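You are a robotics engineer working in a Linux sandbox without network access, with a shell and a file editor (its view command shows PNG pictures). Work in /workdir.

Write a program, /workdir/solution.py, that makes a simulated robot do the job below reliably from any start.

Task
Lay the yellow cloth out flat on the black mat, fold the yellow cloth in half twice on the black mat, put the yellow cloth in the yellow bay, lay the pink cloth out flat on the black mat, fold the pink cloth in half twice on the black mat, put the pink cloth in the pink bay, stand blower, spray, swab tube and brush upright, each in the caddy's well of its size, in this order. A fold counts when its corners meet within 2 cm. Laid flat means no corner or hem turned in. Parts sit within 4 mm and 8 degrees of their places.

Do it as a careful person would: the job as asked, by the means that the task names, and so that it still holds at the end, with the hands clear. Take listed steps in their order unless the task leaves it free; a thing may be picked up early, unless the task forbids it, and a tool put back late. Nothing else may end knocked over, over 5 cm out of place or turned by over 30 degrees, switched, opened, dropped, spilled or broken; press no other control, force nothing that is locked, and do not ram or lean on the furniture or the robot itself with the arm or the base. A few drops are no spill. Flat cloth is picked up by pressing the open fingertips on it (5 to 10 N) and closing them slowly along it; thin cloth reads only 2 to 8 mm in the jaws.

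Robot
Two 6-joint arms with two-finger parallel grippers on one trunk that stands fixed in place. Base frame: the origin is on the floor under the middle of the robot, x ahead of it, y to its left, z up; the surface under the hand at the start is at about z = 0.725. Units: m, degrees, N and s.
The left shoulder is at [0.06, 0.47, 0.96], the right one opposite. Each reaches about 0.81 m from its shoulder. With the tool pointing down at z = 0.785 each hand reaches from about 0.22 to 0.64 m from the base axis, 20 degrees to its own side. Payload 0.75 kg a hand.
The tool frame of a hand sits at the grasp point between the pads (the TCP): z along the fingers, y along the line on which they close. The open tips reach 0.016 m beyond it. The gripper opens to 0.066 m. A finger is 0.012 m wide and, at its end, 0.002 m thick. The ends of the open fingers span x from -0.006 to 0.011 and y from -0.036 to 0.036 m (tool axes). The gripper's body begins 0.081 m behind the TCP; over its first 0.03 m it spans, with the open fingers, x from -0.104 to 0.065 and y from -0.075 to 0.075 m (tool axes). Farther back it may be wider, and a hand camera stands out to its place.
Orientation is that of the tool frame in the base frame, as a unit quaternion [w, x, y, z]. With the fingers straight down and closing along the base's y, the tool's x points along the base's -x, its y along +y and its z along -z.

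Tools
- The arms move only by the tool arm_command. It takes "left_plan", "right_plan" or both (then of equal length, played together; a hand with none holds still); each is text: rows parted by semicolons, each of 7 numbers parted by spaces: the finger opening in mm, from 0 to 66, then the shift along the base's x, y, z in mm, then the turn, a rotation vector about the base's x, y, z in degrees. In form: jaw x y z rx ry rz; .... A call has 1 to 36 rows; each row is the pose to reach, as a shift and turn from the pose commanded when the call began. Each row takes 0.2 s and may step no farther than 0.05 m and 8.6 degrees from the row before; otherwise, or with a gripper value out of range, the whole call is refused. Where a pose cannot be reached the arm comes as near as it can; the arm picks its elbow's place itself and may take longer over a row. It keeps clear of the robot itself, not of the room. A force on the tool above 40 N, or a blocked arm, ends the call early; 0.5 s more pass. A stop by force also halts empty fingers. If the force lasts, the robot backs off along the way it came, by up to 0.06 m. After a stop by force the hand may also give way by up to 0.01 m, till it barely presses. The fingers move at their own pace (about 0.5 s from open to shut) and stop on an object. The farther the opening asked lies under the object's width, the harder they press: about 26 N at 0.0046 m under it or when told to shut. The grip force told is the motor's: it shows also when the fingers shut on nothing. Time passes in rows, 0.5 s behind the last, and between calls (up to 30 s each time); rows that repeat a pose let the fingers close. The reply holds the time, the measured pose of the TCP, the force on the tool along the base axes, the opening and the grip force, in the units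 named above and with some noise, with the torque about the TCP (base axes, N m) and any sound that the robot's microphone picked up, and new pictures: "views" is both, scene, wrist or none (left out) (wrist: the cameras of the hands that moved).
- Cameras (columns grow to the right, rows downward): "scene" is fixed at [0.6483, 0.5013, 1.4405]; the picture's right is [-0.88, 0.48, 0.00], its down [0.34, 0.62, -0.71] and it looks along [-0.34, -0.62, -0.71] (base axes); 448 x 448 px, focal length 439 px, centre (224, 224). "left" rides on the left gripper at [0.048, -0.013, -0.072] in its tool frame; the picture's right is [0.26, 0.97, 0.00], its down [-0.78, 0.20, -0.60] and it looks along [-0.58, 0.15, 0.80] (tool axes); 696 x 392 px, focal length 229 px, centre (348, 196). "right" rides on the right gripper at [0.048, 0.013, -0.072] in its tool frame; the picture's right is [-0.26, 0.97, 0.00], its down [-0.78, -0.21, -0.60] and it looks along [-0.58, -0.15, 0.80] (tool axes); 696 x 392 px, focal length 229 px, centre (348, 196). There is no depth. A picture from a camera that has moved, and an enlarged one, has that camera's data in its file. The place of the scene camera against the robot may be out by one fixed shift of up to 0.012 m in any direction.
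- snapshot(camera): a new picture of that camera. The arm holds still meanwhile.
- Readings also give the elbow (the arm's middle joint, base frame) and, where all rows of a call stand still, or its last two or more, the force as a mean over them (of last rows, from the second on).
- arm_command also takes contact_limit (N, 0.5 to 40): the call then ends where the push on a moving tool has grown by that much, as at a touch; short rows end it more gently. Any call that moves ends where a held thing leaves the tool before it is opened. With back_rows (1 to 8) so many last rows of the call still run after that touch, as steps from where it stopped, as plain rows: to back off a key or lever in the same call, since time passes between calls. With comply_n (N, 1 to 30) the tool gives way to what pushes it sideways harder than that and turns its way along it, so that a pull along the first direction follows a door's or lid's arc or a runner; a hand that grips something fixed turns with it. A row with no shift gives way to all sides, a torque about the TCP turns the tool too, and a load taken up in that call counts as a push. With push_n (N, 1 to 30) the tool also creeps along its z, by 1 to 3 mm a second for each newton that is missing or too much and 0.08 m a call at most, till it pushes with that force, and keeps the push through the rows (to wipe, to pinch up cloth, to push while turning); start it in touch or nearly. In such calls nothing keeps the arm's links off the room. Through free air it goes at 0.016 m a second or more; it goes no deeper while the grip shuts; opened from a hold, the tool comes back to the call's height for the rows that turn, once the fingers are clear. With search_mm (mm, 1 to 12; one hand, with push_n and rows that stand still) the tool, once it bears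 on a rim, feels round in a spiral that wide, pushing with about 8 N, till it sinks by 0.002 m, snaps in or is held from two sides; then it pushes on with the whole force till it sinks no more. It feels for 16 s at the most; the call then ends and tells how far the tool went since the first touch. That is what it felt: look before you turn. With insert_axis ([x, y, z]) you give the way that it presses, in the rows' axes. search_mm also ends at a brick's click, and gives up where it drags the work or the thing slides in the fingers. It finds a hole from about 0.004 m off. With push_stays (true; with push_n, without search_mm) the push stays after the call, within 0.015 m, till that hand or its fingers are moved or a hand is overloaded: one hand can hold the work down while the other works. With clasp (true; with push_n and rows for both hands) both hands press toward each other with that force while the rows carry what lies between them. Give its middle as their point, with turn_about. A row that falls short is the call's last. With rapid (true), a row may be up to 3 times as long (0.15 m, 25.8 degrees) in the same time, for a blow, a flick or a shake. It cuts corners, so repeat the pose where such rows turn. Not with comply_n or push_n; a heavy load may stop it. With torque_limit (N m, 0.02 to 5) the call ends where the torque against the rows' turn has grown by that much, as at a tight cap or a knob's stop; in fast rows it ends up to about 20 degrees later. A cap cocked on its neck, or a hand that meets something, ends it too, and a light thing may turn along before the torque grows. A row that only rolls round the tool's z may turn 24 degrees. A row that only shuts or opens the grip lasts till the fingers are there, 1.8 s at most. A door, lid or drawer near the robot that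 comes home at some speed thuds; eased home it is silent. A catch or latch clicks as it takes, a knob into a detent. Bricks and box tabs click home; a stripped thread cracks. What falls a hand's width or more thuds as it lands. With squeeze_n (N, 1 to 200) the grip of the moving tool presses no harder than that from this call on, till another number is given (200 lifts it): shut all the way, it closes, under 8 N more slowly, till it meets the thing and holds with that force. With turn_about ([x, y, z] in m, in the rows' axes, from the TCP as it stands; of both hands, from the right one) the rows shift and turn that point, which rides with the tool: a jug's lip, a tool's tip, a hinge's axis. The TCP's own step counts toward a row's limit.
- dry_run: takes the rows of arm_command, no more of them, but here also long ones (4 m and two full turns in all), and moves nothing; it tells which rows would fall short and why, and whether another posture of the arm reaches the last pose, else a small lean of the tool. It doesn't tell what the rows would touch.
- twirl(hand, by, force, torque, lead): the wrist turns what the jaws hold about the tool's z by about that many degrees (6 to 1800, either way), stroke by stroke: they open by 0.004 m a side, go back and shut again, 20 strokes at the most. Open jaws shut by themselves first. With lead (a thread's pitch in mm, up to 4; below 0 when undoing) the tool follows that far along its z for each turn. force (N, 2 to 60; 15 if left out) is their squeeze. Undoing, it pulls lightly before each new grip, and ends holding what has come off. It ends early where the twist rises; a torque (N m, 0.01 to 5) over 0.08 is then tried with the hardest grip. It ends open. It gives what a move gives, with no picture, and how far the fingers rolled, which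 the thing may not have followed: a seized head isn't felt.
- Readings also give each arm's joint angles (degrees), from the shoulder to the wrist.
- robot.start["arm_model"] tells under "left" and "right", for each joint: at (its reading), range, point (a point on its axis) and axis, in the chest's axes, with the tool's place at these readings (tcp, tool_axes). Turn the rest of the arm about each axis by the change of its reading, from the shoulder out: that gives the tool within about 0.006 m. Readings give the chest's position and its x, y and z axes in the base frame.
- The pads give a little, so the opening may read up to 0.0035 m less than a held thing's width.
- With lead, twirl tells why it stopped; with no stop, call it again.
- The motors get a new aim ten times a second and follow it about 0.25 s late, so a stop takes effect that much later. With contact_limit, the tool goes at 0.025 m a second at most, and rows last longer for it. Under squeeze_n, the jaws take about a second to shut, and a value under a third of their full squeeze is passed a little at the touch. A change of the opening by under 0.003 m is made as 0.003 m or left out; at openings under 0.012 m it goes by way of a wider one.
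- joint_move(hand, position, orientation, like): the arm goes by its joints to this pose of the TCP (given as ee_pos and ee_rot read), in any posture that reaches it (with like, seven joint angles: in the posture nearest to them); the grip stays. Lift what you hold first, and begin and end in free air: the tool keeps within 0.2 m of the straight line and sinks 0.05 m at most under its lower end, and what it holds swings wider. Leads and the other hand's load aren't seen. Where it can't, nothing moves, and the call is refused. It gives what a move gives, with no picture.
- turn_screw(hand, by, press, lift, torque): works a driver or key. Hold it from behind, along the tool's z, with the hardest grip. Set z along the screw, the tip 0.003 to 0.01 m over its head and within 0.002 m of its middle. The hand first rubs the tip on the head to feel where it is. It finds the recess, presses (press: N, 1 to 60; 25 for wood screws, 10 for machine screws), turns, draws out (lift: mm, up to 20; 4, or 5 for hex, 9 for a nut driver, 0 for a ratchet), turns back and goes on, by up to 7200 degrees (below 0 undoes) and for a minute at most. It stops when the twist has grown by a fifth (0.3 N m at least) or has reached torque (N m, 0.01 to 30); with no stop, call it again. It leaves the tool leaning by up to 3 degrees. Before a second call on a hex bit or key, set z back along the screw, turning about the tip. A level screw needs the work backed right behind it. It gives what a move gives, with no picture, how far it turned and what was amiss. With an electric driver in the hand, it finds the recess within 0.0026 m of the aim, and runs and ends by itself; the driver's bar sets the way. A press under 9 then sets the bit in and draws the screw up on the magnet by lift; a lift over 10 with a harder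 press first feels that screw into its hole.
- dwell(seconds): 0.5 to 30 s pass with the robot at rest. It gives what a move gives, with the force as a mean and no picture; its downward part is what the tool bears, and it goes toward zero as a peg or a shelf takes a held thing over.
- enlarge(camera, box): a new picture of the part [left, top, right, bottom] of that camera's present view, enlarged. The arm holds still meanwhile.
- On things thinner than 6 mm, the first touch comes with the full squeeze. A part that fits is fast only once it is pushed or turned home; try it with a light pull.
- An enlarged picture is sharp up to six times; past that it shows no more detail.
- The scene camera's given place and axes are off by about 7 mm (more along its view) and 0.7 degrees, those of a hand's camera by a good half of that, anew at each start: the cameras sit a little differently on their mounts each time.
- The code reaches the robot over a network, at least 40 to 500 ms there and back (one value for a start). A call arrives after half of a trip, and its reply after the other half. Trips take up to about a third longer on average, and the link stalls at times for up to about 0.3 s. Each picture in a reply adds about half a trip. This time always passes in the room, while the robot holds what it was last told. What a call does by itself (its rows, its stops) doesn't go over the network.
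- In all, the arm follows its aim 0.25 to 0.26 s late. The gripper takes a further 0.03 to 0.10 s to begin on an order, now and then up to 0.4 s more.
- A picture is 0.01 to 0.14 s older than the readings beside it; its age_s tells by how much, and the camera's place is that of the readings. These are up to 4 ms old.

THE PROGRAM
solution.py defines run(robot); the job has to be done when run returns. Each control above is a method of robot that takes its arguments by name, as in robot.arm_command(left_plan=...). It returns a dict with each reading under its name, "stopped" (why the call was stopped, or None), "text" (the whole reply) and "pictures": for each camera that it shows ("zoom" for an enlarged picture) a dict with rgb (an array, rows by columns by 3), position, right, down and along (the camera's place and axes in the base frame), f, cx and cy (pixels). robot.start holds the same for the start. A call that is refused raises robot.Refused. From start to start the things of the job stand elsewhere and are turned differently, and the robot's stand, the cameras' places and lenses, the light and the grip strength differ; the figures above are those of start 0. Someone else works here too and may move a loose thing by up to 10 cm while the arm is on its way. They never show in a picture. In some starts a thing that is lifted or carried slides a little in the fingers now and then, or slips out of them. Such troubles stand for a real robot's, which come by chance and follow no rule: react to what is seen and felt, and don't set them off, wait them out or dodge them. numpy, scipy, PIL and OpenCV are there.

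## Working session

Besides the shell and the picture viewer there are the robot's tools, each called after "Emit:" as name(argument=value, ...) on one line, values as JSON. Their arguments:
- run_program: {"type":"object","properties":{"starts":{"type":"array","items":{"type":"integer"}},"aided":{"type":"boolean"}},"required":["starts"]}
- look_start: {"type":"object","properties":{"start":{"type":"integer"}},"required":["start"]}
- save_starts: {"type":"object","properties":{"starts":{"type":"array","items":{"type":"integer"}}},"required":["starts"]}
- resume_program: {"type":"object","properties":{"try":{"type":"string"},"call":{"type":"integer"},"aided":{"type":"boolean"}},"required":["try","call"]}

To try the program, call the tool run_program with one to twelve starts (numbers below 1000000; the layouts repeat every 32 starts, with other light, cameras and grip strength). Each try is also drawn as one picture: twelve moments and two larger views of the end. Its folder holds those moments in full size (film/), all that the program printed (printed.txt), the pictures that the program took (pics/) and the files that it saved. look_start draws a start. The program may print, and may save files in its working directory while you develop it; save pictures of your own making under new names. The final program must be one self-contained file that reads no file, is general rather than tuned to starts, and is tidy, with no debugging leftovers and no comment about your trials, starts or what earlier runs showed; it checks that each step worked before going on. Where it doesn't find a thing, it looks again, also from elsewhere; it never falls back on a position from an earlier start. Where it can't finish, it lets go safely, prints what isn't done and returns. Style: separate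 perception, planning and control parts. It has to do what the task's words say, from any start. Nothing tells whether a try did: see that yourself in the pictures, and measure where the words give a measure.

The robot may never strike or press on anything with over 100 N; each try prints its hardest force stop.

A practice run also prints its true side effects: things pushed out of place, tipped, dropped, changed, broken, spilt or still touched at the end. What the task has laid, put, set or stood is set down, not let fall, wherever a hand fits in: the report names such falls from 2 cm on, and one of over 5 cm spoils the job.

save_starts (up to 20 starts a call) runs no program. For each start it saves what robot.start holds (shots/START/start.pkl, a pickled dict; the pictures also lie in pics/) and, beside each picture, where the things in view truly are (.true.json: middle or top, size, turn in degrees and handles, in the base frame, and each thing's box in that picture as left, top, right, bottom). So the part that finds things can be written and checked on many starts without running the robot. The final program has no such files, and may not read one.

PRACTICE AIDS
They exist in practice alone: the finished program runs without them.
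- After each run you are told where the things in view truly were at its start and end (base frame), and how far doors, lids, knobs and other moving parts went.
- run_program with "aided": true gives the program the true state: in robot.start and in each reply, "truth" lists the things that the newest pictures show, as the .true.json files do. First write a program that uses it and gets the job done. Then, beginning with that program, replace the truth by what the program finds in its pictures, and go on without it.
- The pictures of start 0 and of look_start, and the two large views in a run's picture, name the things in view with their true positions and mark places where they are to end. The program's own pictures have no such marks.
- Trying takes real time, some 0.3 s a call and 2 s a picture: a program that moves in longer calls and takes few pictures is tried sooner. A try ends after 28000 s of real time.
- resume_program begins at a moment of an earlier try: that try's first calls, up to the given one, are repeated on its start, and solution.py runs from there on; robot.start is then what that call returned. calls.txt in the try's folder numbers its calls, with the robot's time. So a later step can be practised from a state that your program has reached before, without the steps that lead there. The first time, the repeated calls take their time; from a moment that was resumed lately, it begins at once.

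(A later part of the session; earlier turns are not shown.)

Emit:
save_starts(starts=[20,21,22,23,24,25,26,27,28,29,30,31,32,33,64,1000,5007])

```text
shots/20: start.pkl, pics/000_scene.true.json, pics/000_right.true.json, pics/000_left.true.json
shots/21: start.pkl, pics/000_scene.true.json, pics/000_right.true.json, pics/000_left.true.json
shots/22: start.pkl, pics/000_scene.true.json, pics/000_right.true.json, pics/000_left.true.json
shots/23: start.pkl, pics/000_scene.true.json, pics/000_right.true.json, pics/000_left.true.json
shots/24: start.pkl, pics/000_scene.true.json, pics/000_right.true.json, pics/000_left.true.json
shots/25: start.pkl, pics/000_scene.true.json, pics/000_right.true.json, pics/000_left.true.json
shots/26: start.pkl, pics/000_scene.true.json, pics/000_right.true.json, pics/000_left.true.json
shots/27: start.pkl, pics/000_scene.true.json, pics/000_right.true.json, pics/000_left.true.json
shots/28: start.pkl, pics/000_scene.true.json, pics/000_right.true.json, pics/000_left.true.json
shots/29: start.pkl, pics/000_scene.true.json, pics/000_right.true.json, pics/000_left.true.json
shots/30: start.pkl, pics/000_scene.true.json, pics/000_right.true.json, pics/000_left.true.json
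shots/31: start.pkl, pics/000_scene.true.json, pics/000_right.true.json, pics/000_left.true.json
shots/32: start.pkl, pics/000_scene.true.json, pics/000_right.true.json, pics/000_left.true.json
shots/33: start.pkl, pics/000_scene.true.json, pics/000_right.true.json, pics/000_left.true.json
shots/64: start.pkl, pics/000_scene.true.json, pics/000_right.true.json, pics/000_left.true.json
shots/1000: start.pkl, pics/000_scene.true.json, pics/000_right.true.json, pics/000_left.true.json
shots/5007: start.pkl, pics/000_scene.true.json, pics/000_right.true.json, pics/000_left.true.json
```

```bash
cd /workdir; cat > dev/tr.py <<'E'
import json,glob,pickle
for s in list(range(20,34))+[64,1000,5007]:
    T={}
    for f in glob.glob(f'shots/{s}/pics/*.true.json'):
        for t in json.load(open(f))['things']: T[t['name']]=t
    d=pickle.load(open(f'shots/{s}/start.pkl','rb'))
    print('==',s,'L',d['left_ee_pos'],'R',d['right_ee_pos'],'cam',d['pictures']['scene']['position'],d['pictures']['scene']['f'])
    print('   ',' | '.join(f"{n.split()[-1]}: {t.get('centre',t.get('top'))[:2]} {t.get('lies_open','')}" for n,t in sorted(T.items()) if 'bay' not in n), T['yellow cloth']['own_corners'])
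E
python3 dev/tr.py
cat > dev/mont.py <<'E'
import pickle, numpy as np, cv2, sys
from PIL import Image
ims=[]
for s in range(20,32):
    d=pickle.load(open(f'shots/{s}/start.pkl','rb'))
    im=d['pictures']['scene']['rgb'].copy()
    cv2.putText(im,str(s),(5,25),0,0.9,(255,255,0),2)
    ims.append(im)
Image.fromarray(np.vstack([np.hstack(ims[i*4:i*4+4]) for i in range(3)])).save(f'view/mont2.png')
E
python3 dev/mont.py
```

```text
== 20 L [0.3515, 0.0273, 0.9991] R [0.3667, -0.3919, 1.0189] cam [0.5    0.6287 1.3516] 460.8
    blower: [0.332, -0.515]  | mat: [0.45, -0.1]  | caddy: [0.48, -0.395]  | brush: [0.615, -0.562]  | cloth: [0.42, 0.264] 0.27 | spray: [0.401, -0.566]  | tube: [0.315, -0.572]  | cloth: [0.483, 0.14] 0.29 [[0.381, 0.099, 0.726], [0.451, 0.147, 0.726], [0.557, 0.076, 0.727], [0.478, 0.23, 0.727]]
== 21 L [0.2872, -0.0094, 0.9302] R [0.304, -0.3901, 1.0164] cam [0.671  0.3933 1.4968] 414.2
    blower: [0.339, -0.609]  | mat: [0.4, -0.15]  | caddy: [0.43, -0.445]  | brush: [0.547, -0.617]  | cloth: [0.37, 0.214] 0.27 | spray: [0.419, -0.604]  | tube: [0.274, -0.607]  | cloth: [0.433, 0.09] 0.29 [[0.331, 0.049, 0.726], [0.401, 0.097, 0.726], [0.507, 0.026, 0.727], [0.428, 0.18, 0.727]]
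== 22 L [0.3474, 0.0636, 1.024] R [0.3744, -0.3269, 1.0486] cam [0.6272 0.4818 1.5061] 419.0
    blower: [0.361, -0.557]  | mat: [0.45, -0.1]  | caddy: [0.48, -0.395]  | brush: [0.495, -0.547]  | cloth: [0.42, 0.264] 0.27 | spray: [0.619, -0.565]  | tube: [0.445, -0.58]  | cloth: [0.483, 0.14] 0.29 [[0.381, 0.099, 0.726], [0.451, 0.147, 0.726], [0.557, 0.076, 0.727], [0.478, 0.23, 0.727]]
== 23 L [0.2869, 0.0314, 1.0464] R [0.3325, -0.3126, 1.0354] cam [0.6105 0.5737 1.358 ] 454.8
    blower: [0.317, -0.554]  | mat: [0.45, -0.1]  | caddy: [0.48, -0.395]  | brush: [0.542, -0.559]  | cloth: [0.42, 0.264] 0.27 | spray: [0.398, -0.578]  | tube: [0.465, -0.599]  | cloth: [0.483, 0.14] 0.29 [[0.381, 0.099, 0.726], [0.451, 0.147, 0.726], [0.557, 0.076, 0.727], [0.478, 0.23, 0.727]]
== 24 L [0.3492, 0.0519, 0.9989] R [0.3616, -0.3167, 1.0083] cam [ 0.3184 -0.7348  1.6274] 352.4
    blower: [0.734, -0.514]  | mat: [0.45, -0.1]  | caddy: [0.48, -0.396]  | brush: [0.556, -0.551]  | cloth: [0.42, 0.263] 0.27 | spray: [0.416, -0.557]  | tube: [0.325, -0.594]  | cloth: [0.483, 0.14] 0.29 [[0.381, 0.099, 0.726], [0.451, 0.147, 0.726], [0.557, 0.076, 0.727], [0.478, 0.23, 0.727]]
== 25 L [0.352, 0.0109, 0.9966] R [0.3207, -0.3213, 0.9815] cam [ 0.4678 -0.7755  1.6555] 363.5
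    blower: [0.379, -0.613]  | mat: [0.4, -0.15]  | caddy: [0.43, -0.445]  | brush: [0.53, -0.607]  | cloth: [0.37, 0.214] 0.27 | spray: [0.282, -0.6]  | tube: [0.545, -0.667]  | cloth: [0.433, 0.09] 0.29 [[0.331, 0.049, 0.726], [0.401, 0.097, 0.726], [0.507, 0.026, 0.727], [0.428, 0.18, 0.727]]
== 26 L [0.3481, 0.0586, 1.0311] R [0.3737, -0.3309, 1.0434] cam [0.661  0.3944 1.5241] 381.5
    blower: [0.312, -0.578]  | mat: [0.4, -0.1]  | caddy: [0.43, -0.395]  | brush: [0.362, -0.581]  | cloth: [0.37, 0.264] 0.27 | spray: [0.655, -0.439]  | tube: [0.257, -0.563]  | cloth: [0.433, 0.14] 0.29 [[0.331, 0.099, 0.726], [0.401, 0.147, 0.726], [0.507, 0.076, 0.727], [0.428, 0.23, 0.727]]
== 27 L [0.3481, 0.0561, 1.0022] R [0.2366, -0.7819, 0.9999] cam [0.5921 0.3653 1.6261] 401.6
    blower: [0.349, -0.538]  | mat: [0.45, -0.1]  | brush: [0.531, -0.583]  | cloth: [0.42, 0.264] 0.27 | spray: [0.615, -0.543]  | tube: [0.438, -0.6]  | cloth: [0.483, 0.14] 0.29 [[0.381, 0.099, 0.726], [0.451, 0.147, 0.726], [0.557, 0.076, 0.727], [0.478, 0.23, 0.727]]
== 28 L [0.3459, 0.0656, 0.9686] R [0.4112, -0.3464, 0.9959] cam [0.7228 0.4574 1.4904] 410.1
    blower: [0.356, -0.563]  | drive: [0.365, 0.473]  | mat: [0.45, -0.1]  | caddy: [0.48, -0.396]  | brush: [0.652, -0.55]  | cloth: [0.42, 0.263] 0.27 | spray: [0.431, -0.568]  | tube: [0.59, -0.553]  | cloth: [0.483, 0.14] 0.29 [[0.381, 0.099, 0.726], [0.451, 0.147, 0.726], [0.557, 0.076, 0.727], [0.478, 0.23, 0.727]]
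== 29 L [0.2874, -0.0028, 0.9304] R [0.4085, -0.3969, 0.9915] cam [ 0.6044 -0.7548  1.5668] 401.4
    blower: [0.282, -0.565]  | drive: [0.315, 0.423]  | caddy: [0.43, -0.445]  | brush: [0.564, -0.601]  | cloth: [0.37, 0.214] 0.27 | spray: [0.383, -0.631]  | tube: [0.304, -0.614]  | cloth: [0.433, 0.09] 0.29 [[0.331, 0.049, 0.726], [0.401, 0.097, 0.726], [0.507, 0.026, 0.727], [0.428, 0.18, 0.727]]
== 30 L [0.3474, 0.0631, 0.9921] R [0.4147, -0.3115, 1.0018] cam [0.6283 0.6153 1.3599] 464.9
    blower: [0.474, -0.567]  | mat: [0.45, -0.1]  | caddy: [0.48, -0.396]  | brush: [0.577, -0.544]  | cloth: [0.42, 0.263] 0.27 | spray: [0.364, -0.559]  | tube: [0.632, -0.584]  | cloth: [0.483, 0.14] 0.29 [[0.381, 0.099, 0.726], [0.451, 0.147, 0.726], [0.557, 0.076, 0.727], [0.478, 0.23, 0.727]]
== 31 L [0.3507, 0.0373, 0.9787] R [0.3843, -0.2892, 0.9985] cam [0.4772 0.6403 1.338 ] 483.0
    blower: [0.472, -0.577]  | mat: [0.45, -0.1]  | caddy: [0.48, -0.396]  | brush: [0.583, -0.535]  | cloth: [0.42, 0.263] 0.27 | spray: [0.381, -0.57]  | tube: [0.698, -0.529]  | cloth: [0.483, 0.14] 0.29 [[0.381, 0.099, 0.726], [0.451, 0.147, 0.726], [0.557, 0.076, 0.727], [0.478, 0.23, 0.727]]
== 32 L [0.3517, 0.0108, 0.9524] R [0.3686, -0.2839, 0.9767] cam [0.6002 0.4427 1.5278] 398.2
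    blower: [0.353, -0.566]  | mat: [0.45, -0.1]  | caddy: [0.48, -0.396]  | brush: [0.493, -0.572]  | cloth: [0.42, 0.263] 0.27 | spray: [0.422, -0.59]  | tube: [0.586, -0.548]  | cloth: [0.483, 0.14] 0.29 [[0.381, 0.099, 0.726], [0.451, 0.147, 0.726], [0.557, 0.076, 0.727], [0.478, 0.23, 0.727]]
== 33 L [0.3509, 0.0315, 0.9604] R [0.3753, -0.2705, 1.028] cam [ 0.7022 -0.7104  1.55  ] 417.8
    blower: [0.328, -0.587]  | mat: [0.45, -0.1]  | caddy: [0.48, -0.395]  | brush: [0.51, -0.543]  | cloth: [0.42, 0.264] 0.27 | spray: [0.409, -0.572]  | tube: [0.717, -0.471]  | cloth: [0.483, 0.14] 0.29 [[0.381, 0.099, 0.726], [0.451, 0.147, 0.726], [0.557, 0.076, 0.727], [0.478, 0.23, 0.727]]
== 64 L [0.2852, 0.048, 1.052] R [0.3963, -0.3658, 1.0589] cam [0.7153 0.846  1.5519] 615.4
    blower: [0.353, -0.566]  | mat: [0.45, -0.1]  | caddy: [0.48, -0.396]  | brush: [0.493, -0.572]  | cloth: [0.42, 0.263] 0.27 | spray: [0.422, -0.59]  | tube: [0.586, -0.548]  | cloth: [0.483, 0.14] 0.29 [[0.381, 0.099, 0.726], [0.451, 0.147, 0.726], [0.557, 0.076, 0.727], [0.478, 0.23, 0.727]]
== 1000 L [0.2876, 0.022, 1.0345] R [0.3542, -0.3467, 1.0136] cam [ 0.3558 -0.7338  1.6173] 408.1
    blower: [0.302, -0.55]  | mat: [0.45, -0.1]  | caddy: [0.48, -0.395]  | brush: [0.591, -0.569]  | cloth: [0.42, 0.264] 0.27 | spray: [0.397, -0.565]  | tube: [0.486, -0.576]  | cloth: [0.483, 0.14] 0.29 [[0.381, 0.099, 0.726], [0.451, 0.147, 0.726], [0.557, 0.076, 0.727], [0.478, 0.23, 0.727]]
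== 5007 L [0.2887, 0.0031, 1.0547] R [0.3979, -0.3505, 1.0093] cam [0.4227 0.5919 1.9634] 615.4
    blower: [0.307, -0.555]  | mat: [0.45, -0.1]  | caddy: [0.48, -0.395]  | brush: [0.538, -0.546]  | cloth: [0.42, 0.264] 0.27 | spray: [0.415, -0.555]  | tube: [0.683, -0.561]  | cloth: [0.483, 0.14] 0.29 [[0.381, 0.099, 0.726], [0.451, 0.147, 0.726], [0.557, 0.076, 0.727], [0.478, 0.23, 0.727]]
```

View /workdir/view/mont2.png

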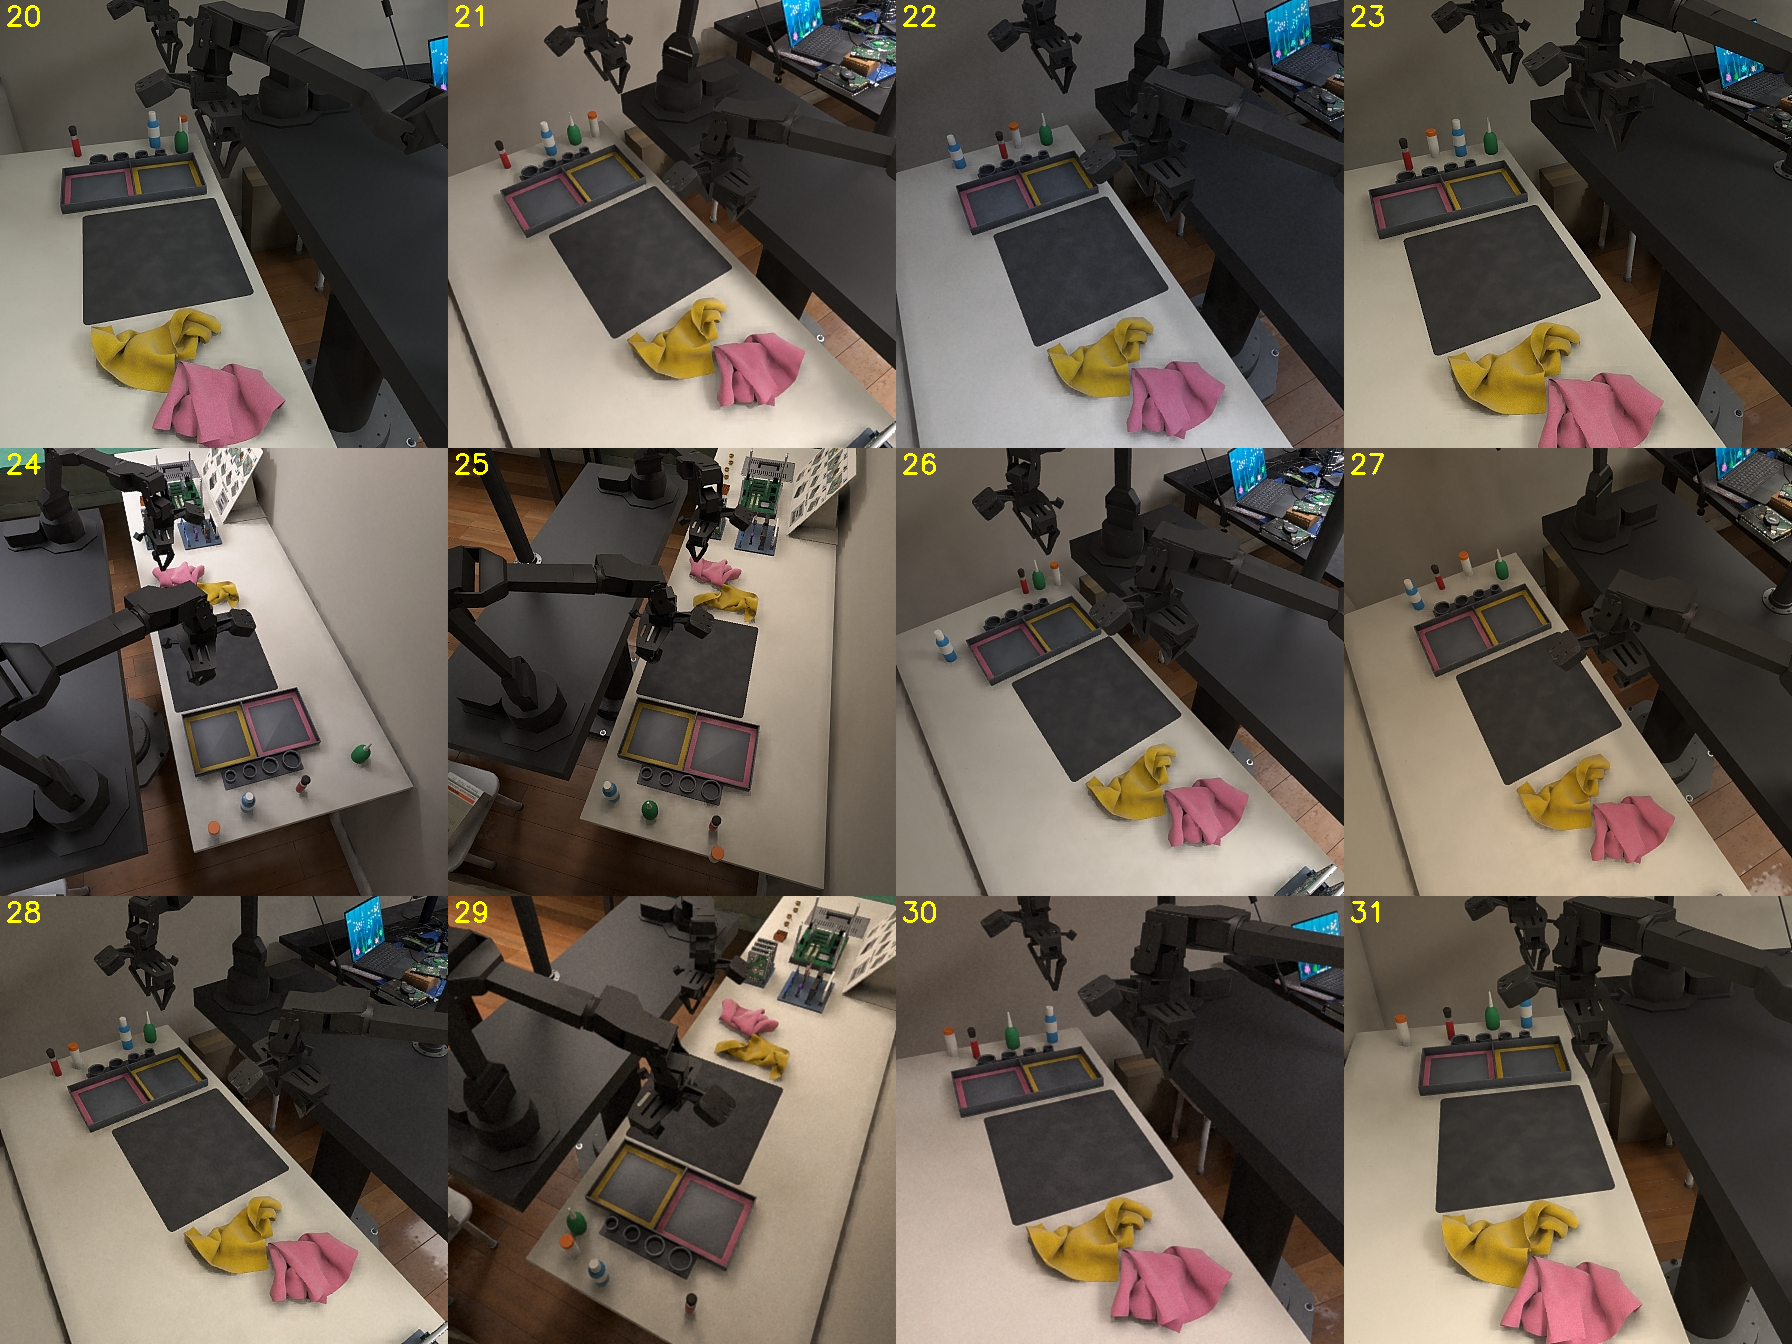

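```bash
cd /workdir; cat > solution.py <<'E'
import numpy as np, time, pickle, os
from scipy.spatial.transform import Rotation as Rot
def Rq(q): return Rot.from_quat([q[1],q[2],q[3],q[0]])
DOWN=Rot.from_matrix(np.diag([-1.,1,-1]))
def plan(r,hand,p,R,jaw,step=0.04):
    p0=np.array(r[hand+'_ee_pos']); R0=Rq(r[hand+'_ee_rot'])
    d=np.array(p)-p0; rv=(R*R0.inv()).as_rotvec(degrees=True)
    n=int(max(np.linalg.norm(d)/step,np.linalg.norm(rv)/8,1))+1
    return ';'.join(' '.join('%.2f'%v for v in [jaw,*(d*1000*k/n),*(rv*k/n)]) for k in range(1,n+1))
def run(robot):
    print(os.getcwd(), os.listdir('.'), dir(robot))
    r=robot.start
    log=[]
    def T(name,f,**k):
        t=time.time(); r=f(**k); print('>>',name,'real %.1f'%(time.time()-t),'sim',r.get('time')); log.append((name,r)); return r
    Rl=Rot.from_euler('y',30,degrees=True)*DOWN
    r=T('mv',robot.arm_command,left_plan=plan(r,'left',[0.40,0.18,0.92],Rl,66),views='wrist')
    print(r['text']); print(r.keys())
    z=T('zoom',robot.enlarge,camera='left',box=[230,60,480,310])
    print(z['text']); print(z.keys()); print({k:(v if k!='rgb' else v.shape) for k,v in z['pictures']['zoom'].items()})
    z=T('zoom',robot.enlarge,camera='left',box=[230,0,480,140])
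    print({k:(v if k!='rgb' else v.shape) for k,v in z['pictures']['zoom'].items()})
    z=T('zoom',robot.enlarge,camera='scene',box=[125,290,275,440])
    print({k:(v if k!='rgb' else v.shape) for k,v in z['pictures']['zoom'].items()})
    z=T('zoom',robot.enlarge,camera='scene',box=[210,300,350,440])
    r=T('mv',robot.arm_command,left_plan=plan(r,'left',[0.45,0.18,0.92],DOWN,66),views='wrist')
    print(r['text'])
    r=T('mv',robot.arm_command,left_plan=plan(r,'left',[0.45,0.18,0.92],DOWN,0),views='wrist')
    r=T('mv',robot.arm_command,right_plan=plan(r,'right',[0.48,-0.48,0.92],DOWN,66),views='wrist')
    print(r['text'])
    z=T('zoom',robot.enlarge,camera='right',box=[200,0,500,200])
    r=T('dwell',robot.dwell,seconds=5)
    print(r['text'])
    z=T('snap',robot.snapshot,camera='scene')
    print(z['text'])
    z=T('dry',robot.dry_run,right_plan='66 0 500 -150 0 0 0')
    print(z['text'])
    pickle.dump(log,open('log.pkl','wb'))
E
```

```text
(no output)
```

Emit:
run_program(starts=[0], aided=true)

```text
start 0: the program ran to its end; ended at 17 s after 12 calls; force stops 0; side effects: none; picture: runs/003_start0/film.png
truly, at the start (base frame, m): yellow cloth middle [0.483, 0.14, 0.74], its own corners [[0.381, 0.099, 0.726], [0.451, 0.147, 0.726], [0.557, 0.076, 0.727], [0.478, 0.23, 0.727]], 29% lying open; black mat top [0.45, -0.1, 0.727], turned -90.0 degrees; yellow bay top [0.396, -0.37, 0.729], turned -90.0 degrees; pink cloth middle [0.42, 0.263, 0.741], its own corners [[0.429, 0.337, 0.726], [0.504, 0.282, 0.726], [0.403, 0.32, 0.729], [0.329, 0.294, 0.726]], 27% lying open; pink bay top [0.564, -0.37, 0.729], turned -90.0 degrees; air blower middle [0.353, -0.566, 0.777], turned 75.0 degrees; screen spray middle [0.422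, -0.59, 0.777], turned 162.0 degrees; swab tube middle [0.586, -0.548, 0.764], turned 168.0 degrees; dusting brush middle [0.493, -0.572, 0.769], turned -78.0 degrees; cleaning caddy middle [0.48, -0.396, 0.739], turned -90.0 degrees
truly, at the end (base frame, m): yellow cloth middle [0.483, 0.14, 0.74], its own corners [[0.381, 0.099, 0.726], [0.451, 0.147, 0.726], [0.557, 0.076, 0.727], [0.478, 0.23, 0.727]], 29% lying open; black mat top [0.45, -0.1, 0.727], turned -90.0 degrees; yellow bay top [0.396, -0.37, 0.729], turned -90.0 degrees; pink cloth middle [0.42, 0.263, 0.741], its own corners [[0.429, 0.337, 0.726], [0.504, 0.282, 0.726], [0.403, 0.32, 0.729], [0.329, 0.294, 0.726]], 27% lying open; pink bay top [0.564, -0.37, 0.729], turned -90.0 degrees; air blower middle [0.353, -0.566, 0.777], turned 75.0 degrees; screen spray middle [0.422, -0.59, 0.777], turned 162.0 degrees; swab tube middle [0.586, -0.548, 0.764], turned 168.0 degrees; dusting brush middle [0.493, -0.572, 0.769], turned -78.0 degrees; cleaning caddy middle [0.48, -0.396, 0.739], turned -90.0 degrees; memory module middle [0.484, 0.459, 0.748], turned -90.0 degrees; boot stick middle [0.52, 0.458, 0.753], turned -90.0 degrees; array drive middle [0.365, 0.473, 0.783], turned -90.0 degrees; cooling fan middle [0.562, 0.461, 0.763], turned -90.0 degrees; card rack middle [0.54, 0.5, 0.738], turned -90.0 degrees; dust filter middle [0.6, 0.5, 0.761], turned -90.0 degrees
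ft_grip_force: 0.0
left_joint angles: [36.2, 29.8, 0.0, 76.0, 0.8, 76.4, 35.5]
left_elbow: [0.2219, 0.3509, 1.1909]
right_ee_pos: [0.434, -0.3313, 0.9718]
right_ee_rot: [-0.01, -0.001, 1.0, -0.003]
right_ft_force: [0.6, 0.6, 0.5]
right_ft_torque: [-0.01, 0.0, -0.01]
right_width: 0.0659
right_grip_force: 0.0
right_joint angles: [20.3, 10.2, 0.0, 93.8, 0.1, 77.1, 20.2]
right_elbow: [0.1651, -0.4311, 1.2451]
left joints allow a turn about the tool's z of: [210.0, -140.0]
chest position: [-0.0001, -0.0, 0.9601]
chest axes: [[1.0, 0.0, 0.0], [0.0, 1.0, 0.0], [0.0, 0.0, 1.0]]
>> mv real 1.4 sim 7.5
>> mv real 1.3 sim 9.5
time: 9.5
left_ee_pos: [0.4497, 0.1812, 0.9193]
left_ee_rot: [-0.001, -0.001, 1.0, 0.001]
left_ft_force: [3.3, -1.9, 0.3]
left_ft_torque: [0.01, 0.04, -0.02]
left_width: 0.0
left_grip_force: 20.2
left_joint angles: [36.6, 28.5, 0.0, 76.2, 0.0, 75.5, 36.6]
left_elbow: [0.2169, 0.3539, 1.1951]
right_ee_pos: [0.4777, -0.4789, 0.9247]
right_ee_rot: [0.001, 0.004, 1.0, 0.003]
right_ft_force: [-2.1, -0.1, -0.3]
right_ft_torque: [-0.02, 0.01, -0.06]
right_width: 0.0659
right_grip_force: 0.0
right_joint angles: [-1.4, 15.6, 0.0, 95.6, 0.3, 68.8, -1.1]
right_elbow: [0.1981, -0.473, 1.2331]
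right joints allow a turn about the tool's z of: [170.0, -170.0]
chest position: [-0.0001, -0.0, 0.9601]
chest axes: [[1.0, 0.0, 0.0], [0.0, 1.0, 0.0], [0.0, 0.0, 1.0]]
>> zoom real 0.7 sim None
>> dwell real 2.3 sim 16.0
time: 16.0
left_ee_pos: [0.4492, 0.1812, 0.9196]
left_ee_rot: [-0.001, 0.0, 1.0, 0.001]
left_ft_force: [3.3, -1.9, 0.8]
left_mean force: [2.42, -1.68, -0.38]
left_ft_torque: [-0.01, 0.04, -0.03]
left_width: 0.0
left_grip_force: 20.9
left_joint angles: [36.6, 28.4, 0.0, 76.4, 0.0, 75.4, 36.6]
left_elbow: [0.216, 0.354, 1.1958]
right_ee_pos: [0.4786, -0.479, 0.9241]
right_ee_rot: [0.0, 0.002, 1.0, 0.003]
right_ft_force: [-2.2, 0.5, 0.1]
right_mean force: [-2.5, 0.1, -0.23]
right_ft_torque: [-0.01, 0.01, -0.02]
right_width: 0.0659
right_grip_force: 0.0
right_joint angles: [-1.4, 15.8, 0.0, 95.4, 0.4, 68.8, -1.3]
right_elbow: [0.1988, -0.4728, 1.2318]
chest position: [-0.0001, -0.0, 0.9601]
chest axes: [[1.0, 0.0, 0.0], [0.0, 1.0, 0.0], [0.0, 0.0, 1.0]]
>> snap real 1.0 sim None
taken
>> dry real 0.4 sim None
right hand would fall short: row 1 (row 1: joint 2 at its end (1 is at the shoulder); short by 0.057 m and 0.0 degrees; no clear posture reaches the last pose from here; it does with the tool turned by [21.0, -21.0, 0.0] degrees about the base axes)
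```

```bash
cd /workdir; ls -R runs/003_start0 | head -70; head -c 3500 runs/003_start0/printed.txt; cat runs/003_start0/calls.txt
```

```text
runs/003_start0:
calls.txt
film
film.png
log.pkl
pics
printed.txt
solution.py

runs/003_start0/film:
00_0s.png
01_0s.png
02_6s.png
03_6s.png
04_6s.png
05_16s.png
06_16s.png
07_16s.png
08_16s.png
09_16s.png
10_17s.png
11_17s.png

runs/003_start0/pics:
000_left.json
000_left.png
000_right.json
000_right.png
000_scene.json
000_scene.png
001_left.json
001_left.png
002_zoom.json
002_zoom.png
003_zoom.json
003_zoom.png
004_zoom.json
004_zoom.png
005_zoom.json
005_zoom.png
006_left.json
006_left.png
008_left.json
008_left.png
009_right.json
009_right.png
010_zoom.json
010_zoom.png
013_scene.json
013_scene.png
/workdir/runs/003_start0 ['.link', 'solution.py', 'printed.txt', 'pics'] ['Refused', '__class__', '__delattr__', '__dict__', '__dir__', '__doc__', '__eq__', '__firstlineno__', '__format__', '__ge__', '__getattr__', '__getattribute__', '__getstate__', '__gt__', '__hash__', '__init__', '__init_subclass__', '__le__', '__lt__', '__module__', '__ne__', '__new__', '__reduce__', '__reduce_ex__', '__repr__', '__setattr__', '__sizeof__', '__static_attributes__', '__str__', '__subclasshook__', '__weakref__', '_answer', '_n', 'start']
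>> mv real 1.6 sim 1.7
time: 1.7
left_ee_pos: [0.4031, 0.178, 0.927]
left_ee_rot: [-0.249, -0.007, 0.969, -0.006]
left_ft_force: [0.6, -1.1, 1.2]
left_ft_torque: [0.0, -0.02, 0.08]
left_width: 0.0659
left_grip_force: 0.0
left_joint angles: [33.3, 38.0, 0.0, 63.1, 16.6, 102.7, 34.4]
left_elbow: [0.253, 0.343, 1.16]
right_ee_pos: [0.434, -0.3313, 0.9718]
right_ee_rot: [-0.01, -0.001, 1.0, -0.003]
right_ft_force: [0.1, 0.3, 0.2]
right_ft_torque: [-0.01, 0.04, 0.0]
right_width: 0.0659
right_grip_force: 0.0
right_joint angles: [20.3, 10.3, 0.0, 93.8, 0.1, 77.2, 20.1]
right_elbow: [0.1651, -0.4311, 1.2451]
left joints allow a turn about the tool's z of: [200.0, -140.0]
chest position: [-0.0001, -0.0, 0.9601]
chest axes: [[1.0, 0.0, 0.0], [0.0, 1.0, 0.0], [0.0, 0.0, 1.0]]
dict_keys(['stopped', 'text', 'time', 'left_ee_pos', 'left_ee_rot', 'left_ft_force', 'left_ft_torque', 'left_width', 'left_grip_force', 'left_joint angles', 'left_elbow', 'right_ee_pos', 'right_ee_rot', 'right_ft_force', 'right_ft_torque', 'right_width', 'right_grip_force', 'right_joint angles', 'right_elbow', "left joints allow a turn about the tool's z of", 'chest position', 'chest axes', 'truth', 'pictures'])
>> zoom real 0.7 sim None
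1.57 times; it has an f, cx and cy of its own
dict_keys(['stopped', 'text', '1.57 times; it has an f, cx and cy of its own', 'truth', 'pictures'])
{'position': array([0.3947, 0.1659, 1.0139]), 'right': array([-0.238 ,  0.9642,  0.1167]), 'down': array([0.9648, 0.2208, 0.1434]), 'along': array([ 0.1125,  0.1467, -0.9828]), 'f': 358.4, 'cx': 337.0, 'cy': 213.2, 'age_s': 0.023, 'rgb': (392, 696, 3)}
>> zoom real 0.6 sim None
{'position': array([0.3947, 0.1659, 1.0138]), 'right': array([-0.238 ,  0.9642,  0.117 ]), 'down': array([0.9648, 0.2208, 0.1431]), 'along': array([ 0.1122,  0.1469, -0.9828]), 'f': 636.4, 'cx': 328.5, 'cy': 545.7, 'age_s': 0.048, 'rgb': (392, 696, 3)}
>> zoom real 0.6 sim None
{'position': array([0.6483, 0.5013, 1.4405]), 'right': array([-0.8786,  0.4775,  0.    ]), 'down': array([ 0.3376,  0.6211, -0.7073]), 'along': array([-0.3378, -0.6215, -0.7069]), 'f': 1311.0, 'cx': 295.7, 'cy': -197.1, 'age_s': 0.098, 'rgb': (448, 448, 3)}
>> zoom real 0.6 sim None
>> mv real 1.4 sim 5.6
time: 5.6
left_ee_pos: [0.447, 0.1831, 0.9091]
left_ee_rot: [-0.019, 0.004, 1.0, 0.006]
left_ft_force: [3.5, -1.7, 0.0]
left_ft_torque: [-0.03, 0.02, -0.02]
left_width: 0.0659
left_grip_force: 0.0
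left_joint angles: [36.2, 29.8, 0.0, 76.0, 0.8, 76.4, 35.5]
left_elbow: [0.2219, 0.3509, 1.1909]
right_ee_pos: [0.434, -0.3313, 0.9718]
right_ee_rot: [-0.01, -0.001, 1.0, -0.003]
right_ft_force: [0.6, 0.6, 0.5]
right_ft_torque: [-0.01, 0.0, -0.01]
right_width: 0.0659
right_grip_force: 0.0
right_joint angles: [20.3, 10.2, 0.0, 93.8, 0.1, 77.1, 20.2]
right_elbow: [0.1651, -0.4311, 1.2451]
left joints allow a turn about the tool's z of: [210.0, -140.0]
chest position: [-0.0001, -0.0, 0.9601]
chest axes: [[1.0, 0.0, 0.0], [0.0, 1.0, 0.0], [01 1.7 s arm_command
2 2.2 s enlarge
3 2.7 s enlarge
4 3.2 s enlarge
5 3.7 s enlarge
6 5.6 s arm_command
7 7.5 s arm_command
8 9.5 s arm_command
9 10.0 s enlarge
10 16.0 s dwell
11 16.4 s snapshot
12 16.9 s dry_run
```

```bash
cd /workdir; cat > dev/m.py <<'E'
import sys, numpy as np
from PIL import Image, ImageDraw
out=sys.argv[1]; cols=int(sys.argv[2]); scale=float(sys.argv[3]); fs=sys.argv[4:]
ims=[Image.open(f).convert('RGB') for f in fs]
ims=[i.resize((int(i.width*scale),int(i.height*scale)),Image.LANCZOS) for i in ims]
w=max(i.width for i in ims); h=max(i.height for i in ims)
M=Image.new('RGB',(w*cols,h*((len(ims)+cols-1)//cols)))
for k,(i,f) in enumerate(zip(ims,fs)):
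    ImageDraw.Draw(i).text((3,3),f.split('/')[-1][:-4],fill=(0,255,255))
    M.paste(i,(k%cols*w,k//cols*h))
M.save(out)
E
P=runs/003_start0/pics; python3 dev/m.py view/a.png 2 1 $P/001_left.png $P/002_zoom.png $P/003_zoom.png $P/006_left.png $P/008_left.png $P/009_right.png $P/010_zoom.png $P/004_zoom.png
```

```text
(no output)
```

View /workdir/view/a.png

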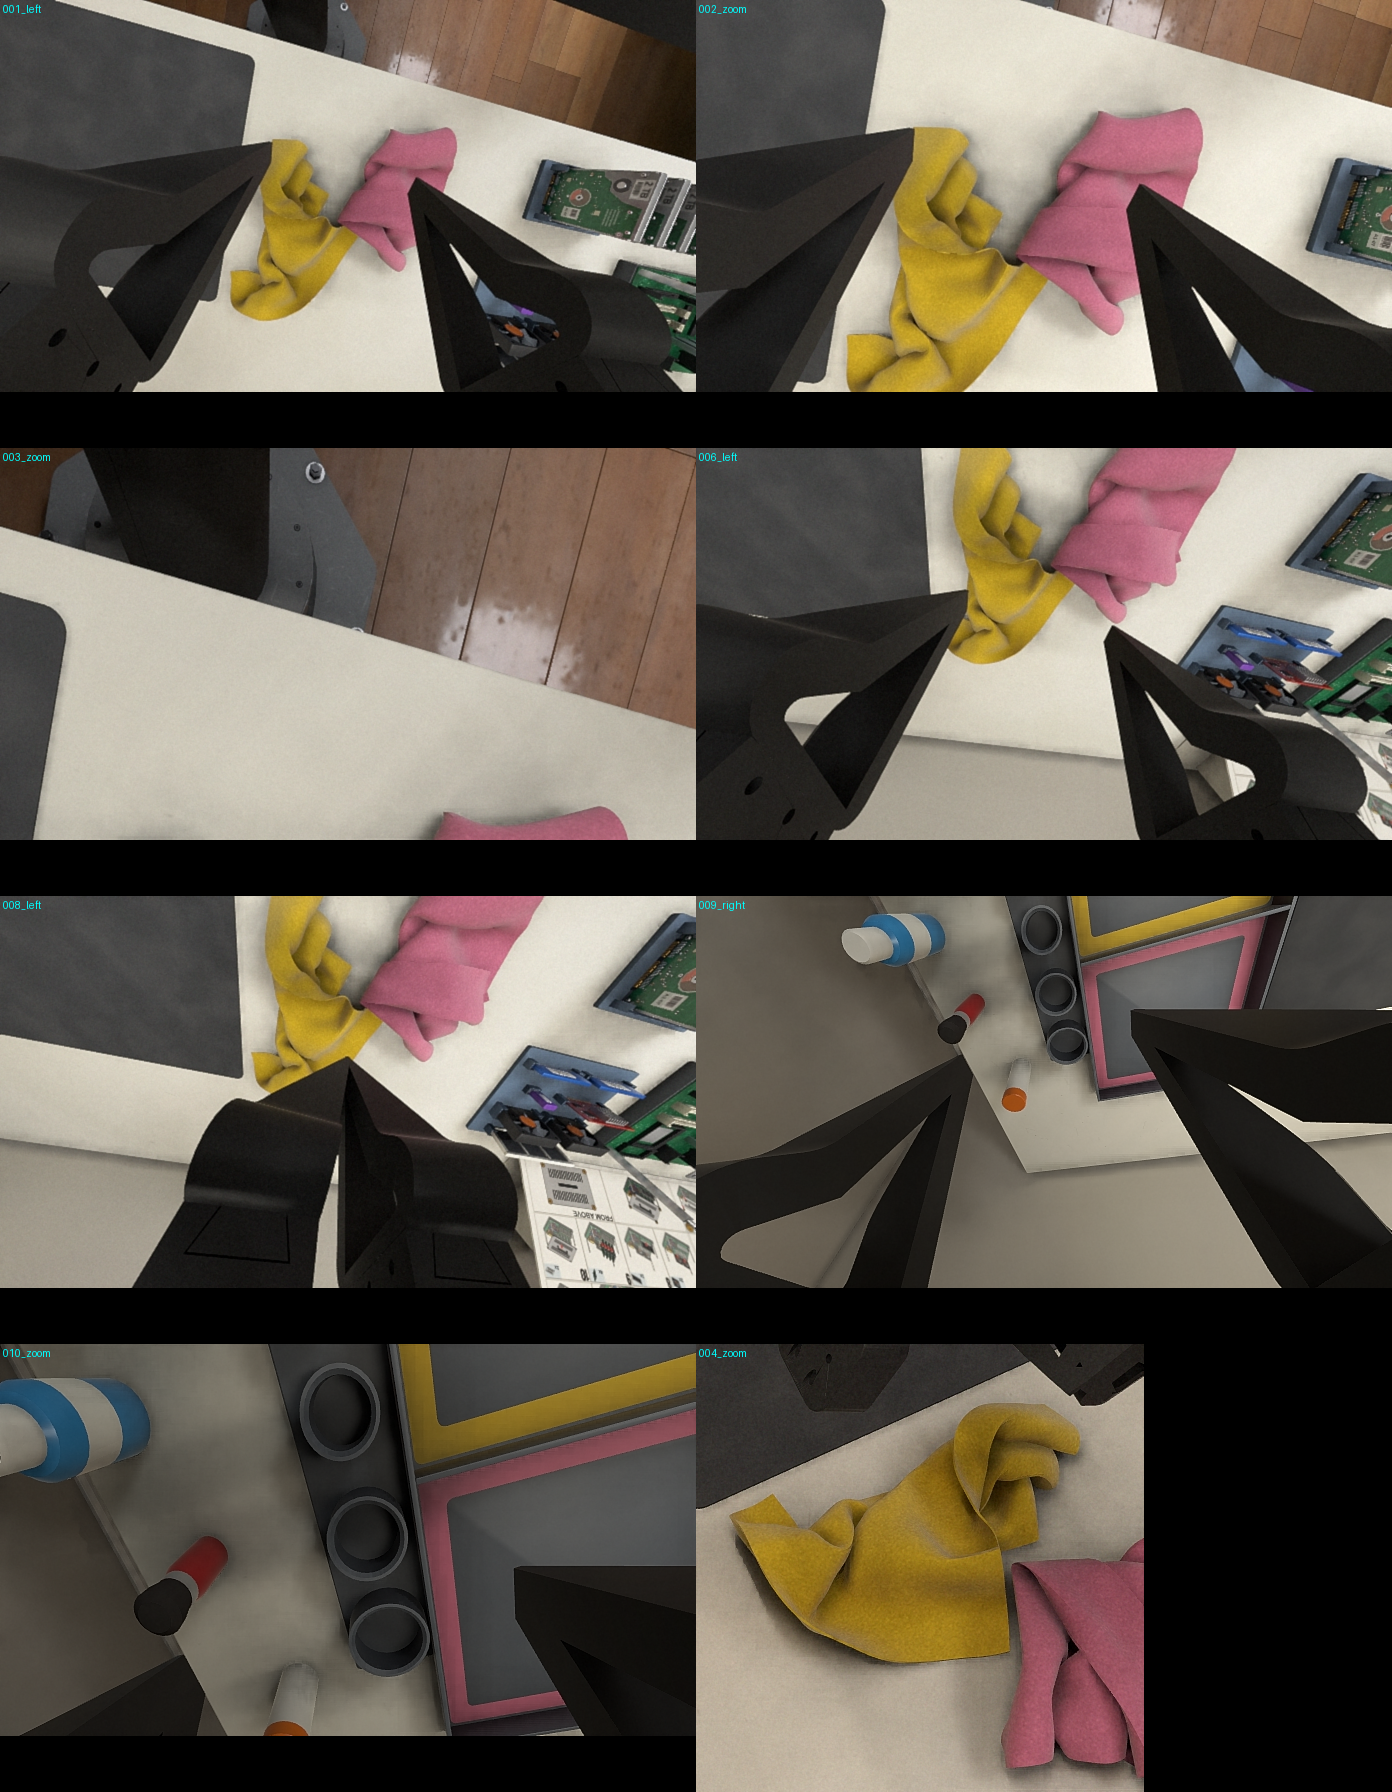

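```bash
cd /workdir; cat > dev/base.py <<'E'
import numpy as np, time, pickle
from scipy.spatial.transform import Rotation as Rot
def Rq(q): return Rot.from_quat([q[1],q[2],q[3],q[0]]).as_matrix()
def rotv(v): return Rot.from_rotvec(v).as_matrix()
def logR(R): return Rot.from_matrix(R).as_rotvec()
def Rz(a): return rotv([0,0,np.radians(a)])
def Ry(a): return rotv([0,np.radians(a),0])
def Rx(a): return rotv([np.radians(a),0,0])
DOWN=np.diag([-1.,1,-1])
IDX=[0,1,3,4,5,6]
def unit(v): v=np.asarray(v,float); return v/np.linalg.norm(v)
def rod(a,t):
    x,y,z=a; c=np.cos(t); s=np.sin(t); C=1-c
    return np.array([[c+x*x*C,x*y*C-z*s,x*z*C+y*s],[y*x*C+z*s,c+y*y*C,y*z*C-x*s],[z*x*C-y*s,z*y*C+x*s,c+z*z*C]])
class Kin:
    def __init__(s,start,hand):
        m=start['arm_model'][hand]; c=np.array([0,0,0.96])
        s.at=np.radians(m['at'])[IDX]; s.rng=np.radians(m['range'])[IDX]
        s.pt=np.array(m['point'])[IDX]+c; s.ax=np.array([unit(a) for a in np.array(m['axis'])[IDX]])
        s.tcp=np.array(m['tcp'])+c; s.R=Rot.from_matrix(np.array(m['tool_axes']).T).as_matrix()
        s.sh=s.pt[1]
    def fk(s,q,jac=False):
        R=np.eye(3); t=np.zeros(3); P=[];A=[]
        for i in range(6):
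            P.append(R@s.pt[i]+t); A.append(R@s.ax[i])
            Q=rod(s.ax[i],q[i]-s.at[i]); t=t+R@(s.pt[i]-Q@s.pt[i]); R=R@Q
        p=R@s.tcp+t; Rt=R@s.R
        if not jac: return p,Rt
        P=np.array(P);A=np.array(A)
        return p,Rt,np.vstack([np.cross(A,p-P).T,A.T]),P,A
    def ik(s,p,R,q0=None,margin=np.radians(2)):
        q=(s.at if q0 is None else q0).copy()
        for it in range(60):
            p1,R1,J,_,_=s.fk(q,True); e=np.r_[p-p1,0.2*logR(R@R1.T)]; J=J*np.array([1,1,1,.2,.2,.2])[:,None]
            if np.linalg.norm(e)<2e-4: return q,True
            dq=np.linalg.solve(J.T@J+1e-4*np.eye(6),J.T@e); dq*=min(1,0.4/np.abs(dq).max())
            q=np.clip(q+dq,s.rng[:,0]+margin,s.rng[:,1]-margin)
        return q,False
def orient(yaw,tilt=0,az=0):
    """yaw about z; fingers lean by tilt toward azimuth az"""
    return Rz(az)@Ry(-tilt)@Rz(-az)@Rz(yaw)@DOWN
class Rig:
    def __init__(s,robot):
        s.robot=robot; s.r=robot.start; s.log=[]
        s.cmd={h:s.pose(h) for h in('left','right')}; s.jaw={'left':66,'right':66}
        s.kin={h:Kin(robot.start,h) for h in s.cmd} if 'arm_model' in robot.start else None
    def pose(s,h): return np.array(s.r[h+'_ee_pos']),Rq(s.r[h+'_ee_rot'])
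    def q(s,h): return np.radians(s.r[h+'_joint angles'])[IDX]
    def call(s,name,**k):
        t=time.time(); r=getattr(s.robot,name)(**k)
        if 'time' in r: s.r=r
        s.log.append((name,k,r,dict(s.cmd))); s.dt=time.time()-t
        return r
    def path(s,rows,**k):
        """rows: dict hand -> list of (p,R,jaw) absolute commanded poses"""
        n=len(next(iter(rows.values())))
        for a in range(0,n,36):
            kk=dict(k)
            if a+36<n: kk.pop('views',None)
            for h,L in rows.items():
                p0,R0=s.cmd[h]
                kk[h+'_plan']=';'.join(' '.join('%.2f'%v for v in [j,*((p-p0)*1000),*np.degrees(logR(R@R0.T))]) for p,R,j in L[a:a+36])
                s.cmd[h]=L[a:a+36][-1][:2]; s.jaw[h]=L[a:a+36][-1][2]
            r=s.call('arm_command',**kk)
            if r['stopped']:
                print('STOP',r['stopped'])
                for h in rows: s.cmd[h]=s.pose(h)
                break
        return r
    def go(s,step=0.04,hold=0,**k):
        tg={h:k.pop(h) for h in('left','right') if h in k}
        n=1
        for h,(p,R,j) in tg.items():
            p0,R0=s.cmd[h]; n=max(n,int(np.ceil(max(np.linalg.norm(np.array(p)-p0)/step,np.degrees(np.linalg.norm(logR(R@R0.T)))/8))))
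        rows={}
        for h,(p,R,j) in tg.items():
            p0,R0=s.cmd[h]; p=np.array(p,float); rv=logR(R@R0.T)
            rows[h]=[(p0+(p-p0)*i/n,rotv(rv*i/n)@R0,j) for i in list(range(1,n+1))+[n]*hold]
        return s.path(rows,**k)
    def save(s): pickle.dump((s.robot.start,s.log),open('log.pkl','wb'))
E
cat > solution.py <<'E'
import sys; sys.path.insert(0,'/workdir/dev')
from base import *
def run(robot):
    g=Rig(robot); rng=np.random.default_rng(1)
    T={t['name']:t for t in robot.start['truth']} if isinstance(robot.start['truth'],list) else robot.start['truth']
    g.go(left=([0.35,0.35,1.0],orient(-20),0))
    for h in ('right','left'):
        k=g.kin[h]; n=0
        while n<26:
            if h=='right': p=rng.uniform([0.28,-0.5,0.83],[0.62,0.05,1.05])
            else: p=rng.uniform([0.28,-0.15,0.83],[0.6,0.2,1.05])
            az=np.degrees(np.arctan2(*(p-k.sh)[[1,0]]))
            R=orient(az*rng.uniform(0,1)+rng.uniform(-40,40),rng.uniform(-25,35),az+rng.uniform(-30,30))
            q,ok=k.ik(p,R)
            if not ok or abs(q[3])>1.2 or q[4]<0.4: continue
            c=p+R@[0.048,0,-0.072]; a=R@unit([-0.35,0,0.93]); hit=c+a*(0.727-c[2])/a[2]
            if np.linalg.norm(hit[:2]-[0.45,-0.15])>0.17: continue
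            n+=1
            r=g.go(**{h:(p,R,0)},hold=2,views='wrist')
            pm,Rm=g.pose(h); print(h,n,np.round((pm-p)*1000,1),np.round(np.degrees(logR(Rm@R.T)),1),r[h+'_ft_force'],np.round((k.fk(g.q(h))[0]-pm)*1000,1))
        if h=='right': g.go(right=([0.3,-0.55,1.05],orient(0),0))
    g.go(left=([0.35,0.35,1.0],orient(-20),0),views='scene')
    g.save()
E
```

```text
(no output)
```

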